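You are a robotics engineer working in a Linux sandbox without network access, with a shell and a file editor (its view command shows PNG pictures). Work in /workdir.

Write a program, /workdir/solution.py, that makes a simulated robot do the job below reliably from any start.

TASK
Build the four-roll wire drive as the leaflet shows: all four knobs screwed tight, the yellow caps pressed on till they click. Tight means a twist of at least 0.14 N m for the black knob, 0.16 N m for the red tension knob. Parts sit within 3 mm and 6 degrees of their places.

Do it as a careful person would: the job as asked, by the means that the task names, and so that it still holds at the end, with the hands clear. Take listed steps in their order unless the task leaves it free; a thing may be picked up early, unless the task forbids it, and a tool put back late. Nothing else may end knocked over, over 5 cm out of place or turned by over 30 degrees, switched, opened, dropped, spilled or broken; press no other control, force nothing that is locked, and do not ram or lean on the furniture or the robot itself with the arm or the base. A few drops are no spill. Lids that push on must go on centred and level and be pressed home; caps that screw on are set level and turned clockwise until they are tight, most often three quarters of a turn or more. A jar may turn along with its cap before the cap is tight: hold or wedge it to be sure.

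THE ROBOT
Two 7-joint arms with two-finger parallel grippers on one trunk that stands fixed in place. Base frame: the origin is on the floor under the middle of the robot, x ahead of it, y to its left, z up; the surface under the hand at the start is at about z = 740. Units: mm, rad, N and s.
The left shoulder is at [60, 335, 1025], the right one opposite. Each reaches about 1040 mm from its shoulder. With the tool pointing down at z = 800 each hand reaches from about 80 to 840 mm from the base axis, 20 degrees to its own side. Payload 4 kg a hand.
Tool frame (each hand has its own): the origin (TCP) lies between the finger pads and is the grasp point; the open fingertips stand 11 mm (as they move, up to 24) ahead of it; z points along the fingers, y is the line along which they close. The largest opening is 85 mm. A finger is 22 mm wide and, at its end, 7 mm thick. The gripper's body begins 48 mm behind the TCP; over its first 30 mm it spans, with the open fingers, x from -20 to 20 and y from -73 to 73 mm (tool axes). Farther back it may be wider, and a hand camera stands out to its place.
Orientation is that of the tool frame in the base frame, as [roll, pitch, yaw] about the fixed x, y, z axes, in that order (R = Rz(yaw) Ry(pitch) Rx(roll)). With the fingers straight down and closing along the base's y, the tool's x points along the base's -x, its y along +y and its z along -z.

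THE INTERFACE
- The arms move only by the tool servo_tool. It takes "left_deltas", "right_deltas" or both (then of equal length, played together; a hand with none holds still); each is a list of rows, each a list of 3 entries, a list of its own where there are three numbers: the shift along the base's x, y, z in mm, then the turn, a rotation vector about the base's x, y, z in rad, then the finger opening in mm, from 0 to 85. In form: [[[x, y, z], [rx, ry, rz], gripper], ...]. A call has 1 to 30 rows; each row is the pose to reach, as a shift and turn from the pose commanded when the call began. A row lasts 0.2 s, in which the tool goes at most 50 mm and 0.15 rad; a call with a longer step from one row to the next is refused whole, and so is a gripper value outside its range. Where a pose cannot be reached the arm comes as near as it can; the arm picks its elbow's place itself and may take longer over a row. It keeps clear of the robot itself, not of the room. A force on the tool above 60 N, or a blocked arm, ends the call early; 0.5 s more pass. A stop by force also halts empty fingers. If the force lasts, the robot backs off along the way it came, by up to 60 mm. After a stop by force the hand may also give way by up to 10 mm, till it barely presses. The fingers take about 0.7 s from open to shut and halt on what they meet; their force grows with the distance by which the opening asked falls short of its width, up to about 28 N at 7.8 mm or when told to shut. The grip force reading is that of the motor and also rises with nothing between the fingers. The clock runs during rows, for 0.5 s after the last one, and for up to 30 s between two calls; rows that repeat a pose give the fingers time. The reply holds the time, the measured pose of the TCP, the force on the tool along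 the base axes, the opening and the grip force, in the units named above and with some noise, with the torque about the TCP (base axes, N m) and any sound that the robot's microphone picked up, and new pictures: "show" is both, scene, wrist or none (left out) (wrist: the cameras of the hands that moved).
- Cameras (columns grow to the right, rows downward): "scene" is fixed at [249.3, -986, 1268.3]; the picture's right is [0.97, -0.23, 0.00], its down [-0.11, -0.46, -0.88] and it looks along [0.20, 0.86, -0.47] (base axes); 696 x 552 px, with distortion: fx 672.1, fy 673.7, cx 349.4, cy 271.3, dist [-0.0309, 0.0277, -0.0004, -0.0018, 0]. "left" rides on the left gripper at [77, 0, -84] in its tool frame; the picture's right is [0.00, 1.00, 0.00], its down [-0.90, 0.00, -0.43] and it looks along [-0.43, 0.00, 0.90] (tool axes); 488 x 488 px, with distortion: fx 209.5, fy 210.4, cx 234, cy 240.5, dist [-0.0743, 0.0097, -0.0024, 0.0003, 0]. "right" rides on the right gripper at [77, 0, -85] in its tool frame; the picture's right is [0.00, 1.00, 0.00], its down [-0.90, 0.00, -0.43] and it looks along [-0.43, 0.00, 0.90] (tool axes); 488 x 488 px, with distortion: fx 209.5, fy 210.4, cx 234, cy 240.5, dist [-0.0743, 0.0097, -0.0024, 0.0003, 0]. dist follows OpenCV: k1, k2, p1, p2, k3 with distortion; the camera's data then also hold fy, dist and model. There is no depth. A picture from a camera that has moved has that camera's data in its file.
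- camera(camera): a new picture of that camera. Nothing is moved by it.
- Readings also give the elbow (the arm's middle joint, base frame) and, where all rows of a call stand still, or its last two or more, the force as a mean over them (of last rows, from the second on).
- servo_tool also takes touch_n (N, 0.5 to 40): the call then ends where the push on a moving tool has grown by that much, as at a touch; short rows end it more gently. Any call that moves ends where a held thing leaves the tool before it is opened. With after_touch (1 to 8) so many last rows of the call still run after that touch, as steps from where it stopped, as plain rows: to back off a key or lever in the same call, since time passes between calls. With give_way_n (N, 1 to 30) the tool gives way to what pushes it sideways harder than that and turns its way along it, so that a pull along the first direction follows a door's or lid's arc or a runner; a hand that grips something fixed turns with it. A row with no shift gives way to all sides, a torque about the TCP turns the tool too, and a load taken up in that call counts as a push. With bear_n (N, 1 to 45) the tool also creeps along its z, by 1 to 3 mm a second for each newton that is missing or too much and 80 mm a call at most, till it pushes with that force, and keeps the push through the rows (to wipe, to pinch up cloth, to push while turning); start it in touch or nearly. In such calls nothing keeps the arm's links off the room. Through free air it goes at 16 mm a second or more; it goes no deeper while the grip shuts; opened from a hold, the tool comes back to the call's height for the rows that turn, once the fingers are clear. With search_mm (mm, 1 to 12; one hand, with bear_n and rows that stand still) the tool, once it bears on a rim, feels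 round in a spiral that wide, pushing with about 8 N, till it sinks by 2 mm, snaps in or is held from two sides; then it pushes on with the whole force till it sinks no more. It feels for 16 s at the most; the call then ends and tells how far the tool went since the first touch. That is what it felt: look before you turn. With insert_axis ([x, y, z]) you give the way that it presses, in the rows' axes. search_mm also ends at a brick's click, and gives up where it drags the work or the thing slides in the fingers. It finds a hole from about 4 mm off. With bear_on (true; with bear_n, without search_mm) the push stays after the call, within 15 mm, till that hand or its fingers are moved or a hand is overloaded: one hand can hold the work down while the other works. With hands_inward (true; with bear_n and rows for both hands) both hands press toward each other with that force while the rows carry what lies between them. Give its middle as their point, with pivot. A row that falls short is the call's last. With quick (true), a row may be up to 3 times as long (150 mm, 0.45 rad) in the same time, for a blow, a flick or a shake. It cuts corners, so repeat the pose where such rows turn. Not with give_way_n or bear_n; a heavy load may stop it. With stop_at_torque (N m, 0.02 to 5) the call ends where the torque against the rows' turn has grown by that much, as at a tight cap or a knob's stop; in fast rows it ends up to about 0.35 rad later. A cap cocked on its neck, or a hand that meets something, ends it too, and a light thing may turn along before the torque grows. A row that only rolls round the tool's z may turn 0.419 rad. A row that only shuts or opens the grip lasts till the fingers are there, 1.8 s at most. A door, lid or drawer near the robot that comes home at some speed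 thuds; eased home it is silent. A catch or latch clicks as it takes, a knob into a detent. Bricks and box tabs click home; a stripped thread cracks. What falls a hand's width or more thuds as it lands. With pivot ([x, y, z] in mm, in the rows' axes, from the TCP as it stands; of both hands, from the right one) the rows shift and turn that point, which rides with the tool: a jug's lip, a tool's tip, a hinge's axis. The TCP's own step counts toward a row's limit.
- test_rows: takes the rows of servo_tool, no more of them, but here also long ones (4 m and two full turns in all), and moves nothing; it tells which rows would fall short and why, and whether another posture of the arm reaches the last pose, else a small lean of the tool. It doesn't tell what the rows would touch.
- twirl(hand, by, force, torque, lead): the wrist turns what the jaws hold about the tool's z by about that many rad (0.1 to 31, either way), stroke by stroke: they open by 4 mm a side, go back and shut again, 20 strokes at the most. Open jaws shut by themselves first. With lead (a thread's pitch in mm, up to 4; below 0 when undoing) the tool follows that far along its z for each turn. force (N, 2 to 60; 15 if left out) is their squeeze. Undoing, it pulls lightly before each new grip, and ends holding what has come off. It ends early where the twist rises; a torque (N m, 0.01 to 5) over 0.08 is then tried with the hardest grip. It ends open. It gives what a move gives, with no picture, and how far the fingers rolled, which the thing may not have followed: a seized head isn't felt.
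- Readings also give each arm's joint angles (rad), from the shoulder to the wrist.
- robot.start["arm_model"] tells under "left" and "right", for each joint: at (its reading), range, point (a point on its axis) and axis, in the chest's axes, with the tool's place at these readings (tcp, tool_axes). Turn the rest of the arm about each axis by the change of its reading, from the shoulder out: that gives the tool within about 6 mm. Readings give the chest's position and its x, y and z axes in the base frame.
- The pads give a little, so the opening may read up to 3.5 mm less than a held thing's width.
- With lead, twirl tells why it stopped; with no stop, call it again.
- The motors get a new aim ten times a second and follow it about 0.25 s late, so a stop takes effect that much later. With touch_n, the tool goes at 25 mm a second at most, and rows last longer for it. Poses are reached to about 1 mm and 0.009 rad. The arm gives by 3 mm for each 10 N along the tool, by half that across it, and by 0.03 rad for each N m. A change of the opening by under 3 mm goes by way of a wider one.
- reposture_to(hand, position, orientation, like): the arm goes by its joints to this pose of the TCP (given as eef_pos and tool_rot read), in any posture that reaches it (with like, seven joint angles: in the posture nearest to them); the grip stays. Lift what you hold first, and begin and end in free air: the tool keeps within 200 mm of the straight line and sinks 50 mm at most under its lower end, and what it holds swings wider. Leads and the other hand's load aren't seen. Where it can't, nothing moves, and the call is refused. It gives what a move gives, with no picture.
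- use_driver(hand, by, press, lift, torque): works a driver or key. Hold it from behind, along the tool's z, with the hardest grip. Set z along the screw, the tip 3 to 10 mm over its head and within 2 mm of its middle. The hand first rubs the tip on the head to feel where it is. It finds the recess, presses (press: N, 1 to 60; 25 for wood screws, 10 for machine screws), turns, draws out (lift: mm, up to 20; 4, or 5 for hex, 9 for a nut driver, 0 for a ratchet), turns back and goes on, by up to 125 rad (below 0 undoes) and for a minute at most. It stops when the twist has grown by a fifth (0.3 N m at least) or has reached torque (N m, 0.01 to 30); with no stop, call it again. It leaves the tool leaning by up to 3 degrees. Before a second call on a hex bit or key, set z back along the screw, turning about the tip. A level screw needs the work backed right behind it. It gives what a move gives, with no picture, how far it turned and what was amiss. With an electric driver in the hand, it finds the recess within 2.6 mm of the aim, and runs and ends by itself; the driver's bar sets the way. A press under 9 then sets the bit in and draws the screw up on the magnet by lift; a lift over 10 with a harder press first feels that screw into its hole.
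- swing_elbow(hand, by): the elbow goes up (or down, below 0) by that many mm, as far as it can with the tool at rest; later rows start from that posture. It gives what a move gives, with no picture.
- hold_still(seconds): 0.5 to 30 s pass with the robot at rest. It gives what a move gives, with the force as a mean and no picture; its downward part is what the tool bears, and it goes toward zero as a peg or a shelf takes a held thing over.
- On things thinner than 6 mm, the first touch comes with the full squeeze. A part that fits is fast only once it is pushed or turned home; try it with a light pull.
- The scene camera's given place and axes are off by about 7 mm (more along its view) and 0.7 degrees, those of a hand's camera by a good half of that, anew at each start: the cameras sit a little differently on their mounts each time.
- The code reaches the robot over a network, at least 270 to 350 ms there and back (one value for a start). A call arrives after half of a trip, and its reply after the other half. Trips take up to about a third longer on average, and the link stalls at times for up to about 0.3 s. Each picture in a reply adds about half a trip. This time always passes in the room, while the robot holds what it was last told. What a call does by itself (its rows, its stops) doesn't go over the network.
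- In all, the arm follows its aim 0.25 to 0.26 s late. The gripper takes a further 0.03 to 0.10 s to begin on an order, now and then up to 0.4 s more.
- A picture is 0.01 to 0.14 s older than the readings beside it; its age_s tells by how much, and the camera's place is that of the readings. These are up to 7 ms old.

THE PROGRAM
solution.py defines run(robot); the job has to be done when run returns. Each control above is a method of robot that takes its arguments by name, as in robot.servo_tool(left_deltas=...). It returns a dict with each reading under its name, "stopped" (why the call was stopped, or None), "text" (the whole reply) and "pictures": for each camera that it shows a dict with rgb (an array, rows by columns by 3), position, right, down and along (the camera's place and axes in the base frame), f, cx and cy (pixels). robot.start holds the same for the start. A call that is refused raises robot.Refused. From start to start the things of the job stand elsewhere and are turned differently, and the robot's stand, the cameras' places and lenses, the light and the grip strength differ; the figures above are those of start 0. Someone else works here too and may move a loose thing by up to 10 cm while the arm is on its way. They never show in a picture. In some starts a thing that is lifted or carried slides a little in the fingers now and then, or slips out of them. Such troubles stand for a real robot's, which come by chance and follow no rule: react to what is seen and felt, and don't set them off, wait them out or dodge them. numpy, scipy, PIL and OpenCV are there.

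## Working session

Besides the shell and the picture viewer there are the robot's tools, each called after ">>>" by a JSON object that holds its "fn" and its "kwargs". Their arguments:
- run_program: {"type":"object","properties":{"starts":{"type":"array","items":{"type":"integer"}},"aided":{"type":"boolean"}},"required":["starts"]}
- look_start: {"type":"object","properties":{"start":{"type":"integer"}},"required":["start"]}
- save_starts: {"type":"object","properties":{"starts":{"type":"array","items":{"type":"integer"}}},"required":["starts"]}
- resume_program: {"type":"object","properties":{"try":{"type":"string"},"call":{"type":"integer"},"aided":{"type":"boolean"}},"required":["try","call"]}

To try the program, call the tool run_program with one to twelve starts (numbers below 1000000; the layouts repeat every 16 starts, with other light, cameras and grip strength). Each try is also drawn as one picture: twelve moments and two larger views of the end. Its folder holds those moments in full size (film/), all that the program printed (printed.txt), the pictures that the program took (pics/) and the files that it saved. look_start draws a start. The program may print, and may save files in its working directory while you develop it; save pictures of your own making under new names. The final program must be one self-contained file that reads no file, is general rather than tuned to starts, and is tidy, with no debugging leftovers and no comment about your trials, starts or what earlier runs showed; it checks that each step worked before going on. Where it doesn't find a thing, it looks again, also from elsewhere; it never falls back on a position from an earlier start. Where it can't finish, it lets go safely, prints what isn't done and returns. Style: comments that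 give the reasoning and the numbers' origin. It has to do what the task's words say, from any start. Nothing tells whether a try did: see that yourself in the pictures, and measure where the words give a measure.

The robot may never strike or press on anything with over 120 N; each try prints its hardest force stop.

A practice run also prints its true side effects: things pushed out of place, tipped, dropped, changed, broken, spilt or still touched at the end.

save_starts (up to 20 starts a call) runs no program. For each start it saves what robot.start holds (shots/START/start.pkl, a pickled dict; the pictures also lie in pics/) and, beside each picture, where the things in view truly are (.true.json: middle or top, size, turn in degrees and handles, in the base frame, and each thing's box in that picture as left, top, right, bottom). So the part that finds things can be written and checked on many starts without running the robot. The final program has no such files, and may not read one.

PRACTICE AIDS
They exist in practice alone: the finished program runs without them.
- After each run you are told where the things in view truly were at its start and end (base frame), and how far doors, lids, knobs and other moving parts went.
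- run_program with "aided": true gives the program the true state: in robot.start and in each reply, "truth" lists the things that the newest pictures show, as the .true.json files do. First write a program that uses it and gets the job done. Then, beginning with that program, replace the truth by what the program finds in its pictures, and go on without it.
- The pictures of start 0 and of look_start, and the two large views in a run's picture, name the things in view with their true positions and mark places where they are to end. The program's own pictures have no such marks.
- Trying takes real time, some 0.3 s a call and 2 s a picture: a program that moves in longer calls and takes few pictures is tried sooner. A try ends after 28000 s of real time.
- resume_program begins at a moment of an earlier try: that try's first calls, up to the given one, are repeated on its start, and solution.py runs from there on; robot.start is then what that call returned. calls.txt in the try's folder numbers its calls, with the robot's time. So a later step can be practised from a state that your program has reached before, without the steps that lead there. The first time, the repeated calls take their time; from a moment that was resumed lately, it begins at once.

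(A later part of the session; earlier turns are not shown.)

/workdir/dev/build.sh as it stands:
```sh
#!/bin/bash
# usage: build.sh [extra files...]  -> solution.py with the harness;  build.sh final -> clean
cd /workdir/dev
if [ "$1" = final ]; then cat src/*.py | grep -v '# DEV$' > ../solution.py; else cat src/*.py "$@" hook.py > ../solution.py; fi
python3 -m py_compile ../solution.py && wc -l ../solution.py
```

```bash
cd /workdir/dev; cat src/80_job.py
```

```text
# ------------------------------------------------------------------ the job

# Where the left camera looks from, counted from the plate's middle: place, heading and lean.
# The right one mirrors it. Slanted views from several sides fix the cameras' mounts.
PLUMB = (0, 0, 0)
CLOSE_UPS = [((-120, 190, 200), -2.6, (0, -0.35, 0)), ((0, 130, 190), -1.57, (-0.5, 0, 0))]
SURVEY = [((x, y, 260), 0, PLUMB) for x, y in ((-120, 150), (120, 150), (120, 380), (-120, 380))]
TURNED_SURVEY = [((x, y, 260), 1.2, PLUMB)
                 for x, y in ((-150, 480), (90, 480), (90, 230), (-150, 230))]
AHEAD = (450, 0, 900)       # the middle of what the hands reach, well over the bench
PARKED = (260, 600, 1000)   # the left hand's place while the right one works
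AT_EASE = [-0.94, 0.12, 0, 1.89, 0, 1.13, 0.94]     # either arm's joints there, by the arm model
MAX_TRIES = 16              # for one part; turning it over and passing it across take up to three

PITCH = 1                   # of the knobs' M6 threads,
THREAD = 6                  # which take hold this far over the seat
FIRST_STROKE = 4.0          # rad, the most that one call can turn about an axis beside the TCP
FLAT = np.pi / 3            # from one side of the black knob to the next
MAX_STROKES = 14            # twice as many as the thread is long


class Builder:
    """Carries out the steps and checks each."""

    def __init__(self, robot):
        self.hands = [Hand(robot, name) for name in ("left", "right")]
        self.bench = self.finder = None
        self.shifts = itertools.cycle(40 * np.c_[circle(5), np.zeros(5)] + 30 * EX)

    def tour(self, middle, stops):
        """The views of both hands from a list of stops."""
        views = []
        for hand in self.hands:
            self.untwist(hand)
        for eye, heading, lean in stops:
            paths = {}
            for hand in self.hands:
                mirror = np.array([1, hand.side, 1])
                rot = tool_axes(hand.side * heading, hand.side * mirror * lean)
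                goal = pose_of(middle + mirror * eye - rot @ CAMERA[:3, 3], rot)
                hand.opening = WIDE_OPEN
                paths[hand] = self.route(hand, goal)
            check(play(paths, show="wrist"))
            views += [hand.view for hand in self.hands]
        return views

    def route(self, hand, goal):
        """A hand's path to a goal, with a last row to settle. It stays high till there is a map."""
        path = Planner(self.bench).route(hand, goal) if self.bench else hand.line(hand.aim, goal)
        return path + [goal]

    def find_work(self):
        """Finds the plate, calibrates both cameras on it and finds the parts."""
        first_views = [hand.view for hand in self.hands]
        plate = find_plate(first_views)
        if plate is None:
            plate = find_plate(self.tour(AHEAD, SURVEY))
        if plate is None:
            raise Setback("the base plate is not in sight")
        views = self.tour(plate[:3, 3], CLOSE_UPS + SURVEY)
        self.bench = Bench(calibrate(self.hands, plate, first_views + views), views)
        self.finder = Finder(self.bench)
        self.finder.take_stock(views)
        note('bench', plate=self.bench.plate, cams=[(h.mount, h.gain, h.palette) for h in self.hands], loose=[(KINDS.index(p.kind), p.pose) for p in self.bench.loose])  # DEV
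        log('stock', len(self.bench.loose), [k.name for k in self.bench.missing()])  # DEV

    def inspect(self, *others):
        """Gives close views of the plate. Notes where it is, and if a part has toppled."""
        bench = self.bench
        views = self.tour(bench.plate[:3, 3], CLOSE_UPS)
        try:
            bench.track(views, *others)
        except Setback:     # it has been moved too far for the close views
            bench.track(self.tour(bench.plate[:3, 3] + next(self.shifts), SURVEY), *others)
            views = self.tour(bench.plate[:3, 3], CLOSE_UPS)
            bench.track(views, *others)
        [log('TOPPLED', p.kind.name, DEV.rise, DEV.best.colour, DEV.best.edges, truth_near(p.middle)) for p in bench.fitted if p.kind.topples and not self.finder.seated(p, views)]  # DEV
        bench.fitted = [part for part in bench.fitted
                        if not part.kind.topples or self.finder.seated(part, views)]
        return views

    def search(self, steps):
        """Looks for the parts of these steps on the plate, and over the bench from new places."""
        views, middle = self.inspect(), self.bench.frame[:3, 3] + next(self.shifts)
        kinds = [kind for kind, _ in self.bench.vacant(steps)]
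        for stops in (SURVEY, TURNED_SURVEY):
            views += self.tour(middle, stops)
            note('search', kind=KINDS.index(kinds[0]), count=len(views), fitted=len(self.bench.fitted), plate=self.bench.plate, parts=[(KINDS.index(p.kind), p.pose) for p in self.bench.fitted], kinds=[KINDS.index(k) for k in kinds])  # DEV
            self.finder.take_stock(views, dropped=kinds)
            [log('STRAY', p.kind.name, p.middle.round(1), round(tilt_of(p.pose), 2), round(p.merit), truth_near(p.middle)) for p in self.bench.loose if p.stray]  # DEV
            log('stock', len(self.bench.loose + self.bench.fitted), [k.name for k in self.bench.missing()])  # DEV
            if not self.bench.missing():
                break

    def parking(self, hand):
        """A hand's path to its place at the side; none if it is there."""
        goal = pose_of(np.multiply(PARKED, (1, hand.side, 1)), tool_axes(0))
        return self.route(hand, goal) if apart(goal, hand.aim)[0] > 10 else []

    def untwist(self, hand):
        """Resets the posture of an arm that has wound itself up, in the free air at the side.

        That happens bit by bit when the upper arm passes the vertical, and in the
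        end the first joint's stop keeps the hand from reaching across the bench.
        """
        if hand.twist > 1:
            check(hand.follow(self.parking(hand)))
            hand.reposture(AT_EASE)

    def travel(self, hand, goal, **options):
        """Takes a hand to a goal, while the other one gets out of its way."""
        other, = set(self.hands) - {hand}
        away, path = self.parking(other), self.route(hand, goal)
        head_start = max(len(away) - len(path), 4) if away else 0
        check(play({other: away, hand: [hand.aim] * head_start + path}, **options))
        if any(apart(hand.pose, goal) > (3, 0.03)):
            check(hand.move(goal, **options))
        if any(apart(hand.pose, goal) > (5, 0.05)):
            raise Setback("the arm fell short")

    def plan(self, part, seat, tried):
        """The next move for a part. Where it cannot be gripped, it is gently pushed aside."""
        planner = Planner(self.bench, part)
        move = planner.plan(part, seat, self.hands, tried)
        if move:
            return move
        hand, start, end = planner.sweep(part, self.hands)
        log('SWEEP', start[:3, 3].round(), end[:3, 3].round())  # DEV
        hand.opening = 0
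        self.travel(hand, moved(start, EZ * HOVER))
        hand.lower(start, 8, stride=10)
        hand.move(end, 4, touch_n=5)
        raise Setback("there was no room to grip it")

    def approach(self, part, seat, tried):
        """Takes a hand over a part and measures it from there. Gives the move that grips it.

        Each move that is begun counts as tried: if it comes up again, it has not helped.
        """
        move = self.plan(part, seat, tried)
        for _ in range(4):
            hand = move.hand
            hand.opening = move.opening
            log('plan', hand.name, round(move.cost), move.direct, 'part', part.middle.round(1), round(tilt_of(part.pose), 2), 'to', move.release[:3, 3].round(), np.round(hand.stance(move.grasp), 2), np.round(hand.stance(move.release), 2))  # DEV
            self.untwist(hand)
            tried.append(move)
            self.travel(hand, move.hover, show="wrist")
            if not self.finder.review(part, hand.view):
                log('review', DEV.best and '%.2f %.2f' % (DEV.best.colour, DEV.best.edges), truth_near(part.middle))  # DEV
                raise Setback("it is no longer where it was seen")
            log('seen', part.middle.round(1), round(tilt_of(part.pose), 2), 'score %.2f %.2f' % (DEV.best.colour, DEV.best.edges), truth_near(part.middle))  # DEV
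            move = self.plan(part, seat, tried[:-1])
            if move.hand is hand and all(apart(move.hover, hand.aim) < (25, 0.6)):
                tried[-1] = move
                return move
        raise Setback("the views of it do not agree")

    def grip(self, move):
        """Takes hold of a part from just over it."""
        hand, part, handle = move.hand, move.load.part, move.load.handle
        hand.opening = move.opening
        if any(apart(move.hover, hand.aim) > (3, 0.05)):
            check(hand.move(move.hover))
        if hand.lower(move.grasp, 12, stride=10) > 3:
            raise Setback("the fingers met something on their way down")
        hand.opening = 0
        check(hand.follow([hand.aim]))
        if handle not in part.kind.handles:     # it may have turned, but no part is under 12 mm
            handle = replace(handle, width=max(hand.gap, 12))
            log('PINCH', move.load.handle.width, hand.gap)  # DEV
        if abs(hand.gap - handle.width) > 3:
            raise Setback("the fingers did not close on it as they should")
        x, _, z = apply(inverse(move.grasp), hand.pose[:3, 3])      # the pads centre it along y
        hand.load = Load(part, handle, move.load.grip @ pose_of((x, 0, z)))
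        self.bench.loose.remove(part)
        sidestep = self.bench.sidestep(part)
        if sidestep.any():
            log('SIDESTEP', sidestep.round(1))  # DEV
            check(hand.move(moved(hand.aim, sidestep + 2 * EZ), 10))

    def carry(self, hand, target, height, exact=False):
        """Takes the held part to a height over a pose and sees how it sits in the fingers.

        Gives the tool's pose at which the part is at that pose.
        """
        load, grip = hand.load, hand.load.grip
        self.travel(hand, moved(target @ grip, EZ * height), show="wrist")
        if not hand.holds():
            raise Setback("it slipped out of the fingers")
        if not hand.measure_grip() and exact:
            raise Setback("it sits askew in the fingers")
        if not load.part.kind.period:       # a round part need not be turned back
            target = target @ pose_of(rot=turn(EZ * yaw_of(grip @ inverse(load.grip))))
        return target @ load.grip

    def set_down(self, hand, target):
        """Puts the held part down at a pose, and sees how it came to lie."""
        hand.lower(self.carry(hand, target, 25), 5)
        part = hand.held
        hand.let_go()
        if self.finder.review(part, hand.view):
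            self.bench.loose.append(part)
        log('down', part.middle.round(1), round(tilt_of(part.pose), 2), truth_near(part.middle))  # DEV

    def insert(self, hand, goal, short):
        """Lowers the held part onto its pin or into its socket, to so far short of the goal."""
        entry = hand.load.part.kind.entry
        check(hand.move(at_height(goal, min(goal[2, 3] + entry + 4, hand.aim[2, 3]))))
        goal = moved(goal, EZ * short)
        for _ in range(3):
            # Aiming 1 mm deeper makes up for the arm's play.
            on_rim = hand.lower(at_height(hand.aim, goal[2, 3] - 1), 7) > 3.5 and hand.holds()
            sank = on_rim and hand.follow([hand.aim] * 3, bear_n=9, search_mm=5)
            left = (hand.pose - goal)[2, 3]
            log('left', left.round(1))  # DEV
            if left < 2.5 or not sank:
                break
        if not hand.holds():
            raise Setback("it slipped out of the fingers")
        if left > max(2.5, 0.8 * entry - short):    # else it is on, and can be pressed home
            raise Setback("it does not go onto its seat")

    def set_on(self, hand, target):
        """Takes the held part to its seat. A cap is pressed on, a knob started on its thread."""
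        load, kind = hand.load, hand.load.part.kind
        goal = self.carry(hand, target, kind.entry + 10, exact=True)
        goal = self.bench.track([hand.view], hand.held) @ goal
        hand.clicked = False
        self.insert(hand, goal, THREAD if kind.twist else kind.drop)
        if kind.clicks and not hand.clicked:
            hand.follow([hand.aim] * 5, bear_n=15)      # about the most that the pads pass on
        if kind.twist:
            knob, hand.load = hand.held, None       # from here on it must not be lifted
            axis = (hand.aim @ inverse(load.grip))[:3, 3]
            stroke = [turned_about(hand.aim, axis, turn(-EZ * angle))
                      for angle in np.linspace(0, FIRST_STROKE, MAX_ROWS)]
            check(hand.follow(stroke, bear_n=6, show="wrist"))
            self.bench.track([hand.view], knob)

    def assemble(self, move, seat):
        """Fits the held part on its seat, lets go, and sees that it is home."""
        bench, hand, load = self.bench, move.hand, move.hand.load
        kind = load.part.kind
        if not load.part.sits_on(bench.plate @ seat):
            self.set_on(hand, move.target)
        part, hand.load = Part(kind, bench.plate @ seat), None
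        if kind.twist:
            self.screw(hand, kind, part.pose)
            part.pose[:3, :3] = turn(EZ * yaw_of(hand.pose @ inverse(load.grip)))
        hand.let_go()
        bench.track([hand.view], part)
        note('placed', kind=KINDS.index(kind), pose=part.pose)  # DEV
        self.finder.seated(part, [hand.view]); log('placed rise %.1f' % DEV.rise, '%.2f %.2f' % (DEV.best.colour, DEV.best.edges), truth_near(part.middle))  # DEV
        if not self.finder.seated(part, [hand.view]) or kind.clicks and not hand.clicked:
            self.press_home(hand, part)
            if not self.finder.seated(part, self.inspect(part)):
                raise Setback("it is not seen on its seat")
        bench.fitted.append(part)

    def press_home(self, hand, part):
        """Presses on a part with the fingertips, and feels whether its top is where it belongs."""
        kind = part.kind
        top = kind.handles[0].band[1]
        hand.opening = 14 if kind.entry > top else 0        # astride a pin that comes through
        tip = apply(part.pose @ kind.handles[-1].frame, EZ * (top + fingertip(hand.opening)))
        goal = pose_of(tip, tool_axes(yaw_of(self.bench.plate)))
        self.travel(hand, moved(goal, EZ * (kind.entry + 10)))
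        left = hand.lower(moved(goal, -EZ * 10), 20) - 10   # the arm gives by 7 mm at that push
        log('PRESS', round(left, 1))  # DEV
        hand.move(moved(goal, EZ * HOVER), 25)
        if abs(left) > 2:
            raise Setback("it is not down on its seat")

    def screw(self, hand, kind, seat):
        """Turns a knob that is on its thread clockwise, stroke by stroke, until it is tight."""
        handle = kind.handles[0]
        centre, height = (seat @ grip_on(handle, 0, 0))[:3, 3], THREAD - 1

        def roll(opening, angle, sink=0, **options):
            hand.opening = opening
            path = [pose_of(centre + EZ * (height - share * sink),
                            tool_axes(yaw_of(hand.aim) + share * angle))
                    for share in np.linspace(0, 1, int(np.ceil(abs(angle) / ROW_ROLL)) + 1)]
            return hand.follow([hand.aim] + path, **options)

        def wind_up(limit):     # by whole flats, so that the pads meet two of them again
            check(roll(handle.width + 8, (limit - hand.roll) // FLAT * FLAT))

        for _ in range(MAX_STROKES):
            wind_up(MAX_ROLL)
            angle = hand.roll + 2.5 * FLAT
            sink = min(height, PITCH * angle / (2 * np.pi))
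            # A light grip, about 12 N, cannot harm the thread while a fast stroke comes to a stop.
            stopped = roll(handle.width - 4.5, -angle, sink, stop_at_torque=0.1)
            height -= sink
            if stopped or sink < PITCH / 2:     # a weak grip may slip without a stop
                wind_up(FLAT)
                if self.tighten(hand, kind.twist):
                    return
        raise Setback("it does not get tight")

    def tighten(self, hand, needed):
        """Turns on in small steps with the hardest grip. True if the twist reached what is needed.

        The twist grows by 0.4 N m a rad, and steeply from 0.24 N m on. It is read
        at rest; one reading is good to 0.025 N m, so several are averaged. A weak
        grip slips from flute to flute of the red knob, with peaks of about 0.22 N m;
        the steps are enough for four flutes, each of which draws it a little tighter.
        """
        hand.opening, twists = 0, []
        hand.follow([hand.aim])
        for step in range(36):
            angle = 0.05 if max(twists, default=0) < 0.2 else 0.03
            hand.follow([moved(hand.aim, rot=turn(-EZ * angle))])
            twists.append(hand.reading("wrist_torque")[2])
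            log('twists', np.round(twists, 2)) if step == 35 or step >= 2 and np.mean(twists[-3:]) > needed + 0.08 or step == 5 and np.mean(twists) < 0.04 else None  # DEV
            if step >= 2 and np.mean(twists[-3:]) > needed + 0.08:
                return True
            if step == 5 and np.mean(twists) < 0.04:    # it still runs free
                return False
        return np.convolve(twists, np.full(5, 0.2)).max() > needed + 0.02

    def free_hands(self):
        """Brings both hands into free air, empty. What they hold is put down on the board."""
        for hand in self.hands:
            if hand.holds():
                self.set_down(hand, Planner(self.bench).refuge(hand))
            elif hand.load or hand.aim[2, 3] < self.bench.plate[2, 3] + 100:
                hand.let_go()

    def advance(self, steps, tried):
        """Makes the next move for the first of the open steps whose part is in sight."""
        bench = self.bench
        # What has fallen on the plate may be in the way. The left seat comes first.
        parts = sorted(bench.loose, key=lambda part: (part.stray, part.middle[1]), reverse=True)
        tasks = [(part, seat) for kind, seat in bench.vacant(steps)
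                 for part in parts if part.kind is kind]
        if not tasks:
            raise Setback("none is in sight")
        part, seat = tasks[0]
        place = bench.plate @ seat
        if part.sits_on(place) and not part.kind.twist:
            part.pose = place
            self.press_home(self.hands[int(place[1, 3] < 0)], part)
            bench.loose.remove(part)
            bench.fitted.append(part)
            return
        move = self.approach(part, place, tried)
        self.grip(move)
        if move.direct or part.sits_on(place):
            self.assemble(move, seat)
        else:
            self.set_down(move.hand, move.target)

    def install(self, steps):
        """Does those of the steps that are open. After a setback it starts from a new survey."""
        tried, upset, tries = [], False, 0
        while vacant := self.bench.vacant(steps):
            kind, tries = vacant[0][0], tries + 1
            if tries > MAX_TRIES:
                raise Setback(f"the {kind.name} could not be fitted")
            log('=====', kind.name, (self.bench.plate @ vacant[0][1])[:3, 3].round(1))  # DEV
            try:
                if upset or kind in self.bench.missing():
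                    self.free_hands()
                    self.search(steps)
                self.advance(steps, tried)
                upset = False
            except Setback as setback:
                print(f"{kind.name}: {setback}")
                log('SETBACK', setback)  # DEV
                upset = True

    def build(self):
        """Does the leaflet's steps, and at last looks whether all is still in place."""
        self.find_work()
        for index in range(len(STEPS)):
            self.install(STEPS[:index + 1])
        views = self.inspect()
        if self.bench.vacant(STEPS):
            self.install(STEPS)
            views = self.inspect()
        note('final')  # DEV
        log('final', [(self.finder.seated(part, views), round(DEV.rise, 1), round(DEV.best.colour, 2), round(DEV.best.edges, 2))[1:] for part in self.bench.fitted])  # DEV
        for part in self.bench.fitted:
            if not self.finder.seated(part, views):
                raise Setback(f"the last look does not show a {part.kind.name} in its place")

    def withdraw(self):
        """Leaves both hands empty and clear of the work."""
        if self.bench:
            self.free_hands()
            for hand in self.hands:
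                hand.follow(self.parking(hand))


def run(robot):
    builder, troubles = Builder(robot), []
    for step in (builder.build, builder.withdraw):
        try:
            step()
        except Setback as setback:
            troubles.append(str(setback))
    fitted = [part.kind for part in builder.bench.fitted] if builder.bench else []
    troubles += [f"{len(kind.seats) - fitted.count(kind)} x {kind.name} not fitted"
                 for kind in KINDS if fitted.count(kind) < len(kind.seats)]
    print(f"Not done: {'; '.join(troubles)}." if troubles else "The wire drive is built.")
```

```bash
cd /workdir/runs; for s in 3043 3044 3036; do echo == $s; grep -A2 -n "twists" 029_start$s/log.txt | cut -c1-260; cat 029_start$s/printed.txt; ls 029_start$s; done
```

```text
== 3043
304:twists [0.16 0.19 0.2  0.17 0.21 0.23 0.16 0.21 0.34]
305-  157 513.1s/1273 R 6 {'show': 'wrist'} [525.9, -115.0, 898.7] F [-0.4, 0.1, -1.0] Tz -0.01 g 34.5 0.1 j [0.0, 1.5, -0.0, 1.0, 0.3]  
306-track [0.2 0.1] 0.11 0.72
--
359:twists [0.13 0.2  0.21 0.24 0.23]
360-  195 646.6s/1622 R 6 {'show': 'wrist'} [523.7, -204.4, 896.1] F [-0.6, 0.2, -0.3] Tz 0.0 g 34.5 0.1 j [0.1, 1.6, -0.1, 1.0, 0.2]  
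361-track [ 0.  -0.5] 0.15 0.62
--
431:twists [0.   0.09 0.12 0.1  0.18 0.11 0.12 0.16 0.16 0.19 0.27 0.19 0.22 0.18 0.2  0.16 0.08 0.15 0.13 0.15 0.23 0.22 0.19 0.16 0.13 0.12 0.17 0.14 0.08 0.14 0.14 0.16 0.2  0.18 0.24 0.18]
432-  256 798.5s/2022 L 6 {'show': 'wrist'} [565.6, -56.6, 905.0] F [0.1, 0.6, 0.4] Tz 0.0 g 30.2 0.1 j [-0.5, 0.9, 0.4, 1.4, 1.0]  
433-track [-0.4 -0.5] 0.01 0.62
--
504:twists [0.06 0.04 0.09 0.1  0.19 0.18 0.24 0.23 0.18 0.17 0.22 0.19 0.12 0.14 0.17 0.22 0.19 0.22 0.24 0.23 0.19 0.18 0.17 0.15 0.15 0.12 0.21 0.23 0.23 0.22 0.18 0.14 0.2  0.17 0.12 0.17]
505-  318 946.6s/2355 R 6 {'show': 'wrist'} [565.2, -264.2, 907.0] F [-0.1, 0.7, 0.0] Tz 0.03 g 31.8 0.1 j [-0.3, 1.5, 0.2, 1.1, -0.4]  
506-track [-0.2 -0.3] 0.08 0.63
The wire drive is built.
calls.txt
film
film.png
log.txt
pics
printed.txt
replies.pkl
solution.py
== 3044
305:twists [0.16 0.22 0.21 0.19 0.17 0.25 0.23 0.19]
306-  158 535.9s/1247 L 6 {'show': 'wrist'} [573.7, 85.3, 897.4] F [0.2, 0.6, 0.3] Tz -0.02 g 35.0 0.0 j [-0.1, 1.3, 0.1, 1.1, -0.1]  
307-track [ 0.7 -0.2] 0.03 0.66
--
368:twists [0.17 0.2  0.2  0.23 0.26]
369-  200 696.9s/1622 R 6 {'show': 'wrist'} [574.8, -5.1, 897.9] F [0.6, -0.3, 0.6] Tz 0.0 g 34.8 0.1 j [0.1, 1.1, -0.1, 1.2, 0.2]  
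370-track [ 0.7 -0.4] 0.05 0.54
--
440:twists [0.14 0.15 0.18 0.17 0.18 0.22 0.22 0.18 0.17 0.17 0.18 0.06 0.17 0.19 0.19 0.18 0.21 0.27 0.18 0.19 0.19 0.17 0.12 0.19 0.13 0.14 0.15 0.22 0.22 0.19 0.17 0.18 0.18 0.17 0.16 0.16]
441-  261 854.1s/2010 L 6 {'show': 'wrist'} [616.4, 144.6, 906.8] F [0.3, 0.0, -0.1] Tz 0.0 g 31.6 0.0 j [-0.4, 1.2, 0.3, 1.2, 0.8]  
442-track [0.9 0.2] -0.05 0.69
--
513:twists [0.18 0.12 0.08 0.15 0.18 0.19 0.18 0.14 0.1  0.11 0.18 0.27 0.2  0.18 0.13 0.18 0.16 0.09 0.18 0.19 0.27 0.2  0.1  0.24 0.21 0.18 0.18 0.16 0.18 0.14 0.14 0.18 0.19 0.23 0.21 0.22]
514-  323 1010.2s/2354 R 6 {'show': 'wrist'} [614.8, -62.8, 906.8] F [-0.4, 0.2, -0.6] Tz -0.03 g 31.8 0.1 j [0.4, 1.0, -0.3, 1.3, -1.0]  
515-track [0.9 0.7] -0.16 0.61
The wire drive is built.
calls.txt
film
film.png
log.txt
pics
printed.txt
replies.pkl
solution.py
== 3036
271:twists [0.17 0.15 0.08 0.26 0.25 0.21]
272-  134 444.8s/1109 L 6 {'show': 'wrist'} [524.3, -15.4, 897.6] F [-0.7, 0.0, 0.8] Tz -0.02 g 34.2 0.1 j [-0.0, 1.2, 0.0, 1.2, -0.4]  
273-track [ 0.6 -0.1] -0.02 0.65
--
316:twists [0.12 0.15 0.2  0.25 0.18 0.23 0.21 0.23]
317-  169 578.9s/1589 L 6 {'show': 'wrist'} [524.3, -104.8, 899.0] F [-0.2, 0.3, -0.1] Tz -0.03 g 34.7 0.0 j [-0.1, 0.9, 0.1, 1.3, -0.5]  
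318-track [0.9 0.1] -0.09 0.66
--
359:twists [0.09 0.11 0.18 0.11 0.13 0.25 0.29 0.32]
360-  202 697.5s/1863 L 6 {'show': 'wrist'} [565.1, 44.9, 906.2] F [-0.7, 0.5, -0.2] Tz 0.02 g 30.0 0.0 j [-0.2, 1.2, 0.1, 1.2, 0.0]  
361-track [0.6 0.6] -0.31 0.6
--
401:twists [0.09 0.12 0.15 0.16 0.27 0.3 ]
402-  233 816.6s/2136 R 6 {'show': 'wrist'} [566.2, -163.1, 906.5] F [-0.2, 0.5, 0.2] Tz 0.01 g 30.4 0.1 j [0.2, 1.4, -0.1, 1.1, 0.1]  
403-track [0.6 0.3] 0.08 0.59
The wire drive is built.
calls.txt
film
film.png
log.txt
pics
printed.txt
replies.pkl
solution.py
```

```bash
cd /workdir/dev; diff -r src src_v029 && echo same; ./build.sh final; cd ..; grep -nE "DEV|[^_a-z.]log\(|note\(|truth|pickle|open\(" solution.py; awk 'length>100' solution.py | wc -l; python3 - <<'E'
import ast,re,collections
src=open('/workdir/solution.py').read()
t=ast.parse(src)
names=collections.Counter(re.findall(r'[A-Za-z_]\w*',src))
for n in ast.walk(t):
    if isinstance(n,(ast.FunctionDef,ast.ClassDef)) and names[n.name]<2: print('unused def',n.name)
    if isinstance(n,(ast.Import,ast.ImportFrom)):
        for a in n.names:
            if names[(a.asname or a.name).split('.')[0]]<2: print('unused import',a.name)
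for n in t.body:
    if isinstance(n,ast.Assign):
        for x in ast.walk(n.targets[0]):
            if isinstance(x,ast.Name) and names[x.id]<2: print('unused const',x.id)
for f in ast.walk(t):
    if isinstance(f,ast.FunctionDef):
        st={x.id for x in ast.walk(f) if isinstance(x,ast.Name) and isinstance(x.ctx,ast.Store)}
        ld={x.id for x in ast.walk(f) if isinstance(x,ast.Name) and isinstance(x.ctx,ast.Load)}
        args={a.arg for a in f.args.args}
        u=(st|args)-ld-{'_','self'}
        if u: print('unused local',f.name,u)
attrs=collections.Counter(x.attr for x in ast.walk(t) if isinstance(x,ast.Attribute) and isinstance(x.ctx,ast.Load))
for x in ast.walk(t):
    if isinstance(x,ast.Attribute) and isinstance(x.ctx,ast.Store) and not attrs[x.attr]: print('attr never read',x.attr)
E
sed -n 1,80p solution.py
```

```text
same
2029 ../solution.py
0
unused def run
"""Builds the four-roll wire drive in the order of its leaflet.

The base plate is both the work and the target on which the hand cameras are
calibrated. Each loose part is found by colour, measured by fitting its shape
to the pictures, looked at again just before it is gripped, checked in the
fingers, set in its place and checked there.
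"""
import itertools
from copy import copy
from dataclasses import dataclass, field, replace
from functools import cached_property, lru_cache

import cv2
import numpy as np
from scipy import ndimage
from scipy.spatial.transform import Rotation


class Setback(Exception):
    """A step did not work out; it may be tried again."""


# ---------------------------------------------------------------- geometry
# A pose is a 4 x 4 matrix. Lengths are in mm, angles in rad.

EX, EY, EZ = np.eye(3)


def first(entry):
    return entry[0]


def norm(v):
    return float(np.linalg.norm(v))


def unit(v):
    v = np.asarray(v, float)
    return v / np.maximum(np.linalg.norm(v, axis=-1, keepdims=True), 1e-9)


def wrap(angle, period=2 * np.pi):
    return (angle + period / 2) % period - period / 2


def turn(rotvec):
    return cv2.Rodrigues(np.array(rotvec, float))[0]


def rotvec_of(rot):
    return Rotation.from_matrix(rot).as_rotvec()


def angle_between(a, b):
    return float(np.arccos(np.clip(unit(a) @ unit(b), -1, 1)))


def swing(a, b):
    """The shortest turn that takes direction a to direction b."""
    axis = np.cross(a, b)
    if norm(axis) < 1e-9:
        axis = np.cross(a, EX if abs(unit(a)[0]) < 0.9 else EY)
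    return turn(unit(axis) * angle_between(a, b))


def pose_of(place=(0, 0, 0), rot=np.eye(3)):
    pose = np.eye(4)
    pose[:3, :3], pose[:3, 3] = rot, place
    return pose


def inverse(pose):
    return pose_of(-pose[:3, :3].T @ pose[:3, 3], pose[:3, :3].T)


def apply(pose, points):
    return np.asarray(points, float) @ pose[:3, :3].T + pose[:3, 3]


def moved(pose, shift=(0, 0, 0), rot=np.eye(3)):
```

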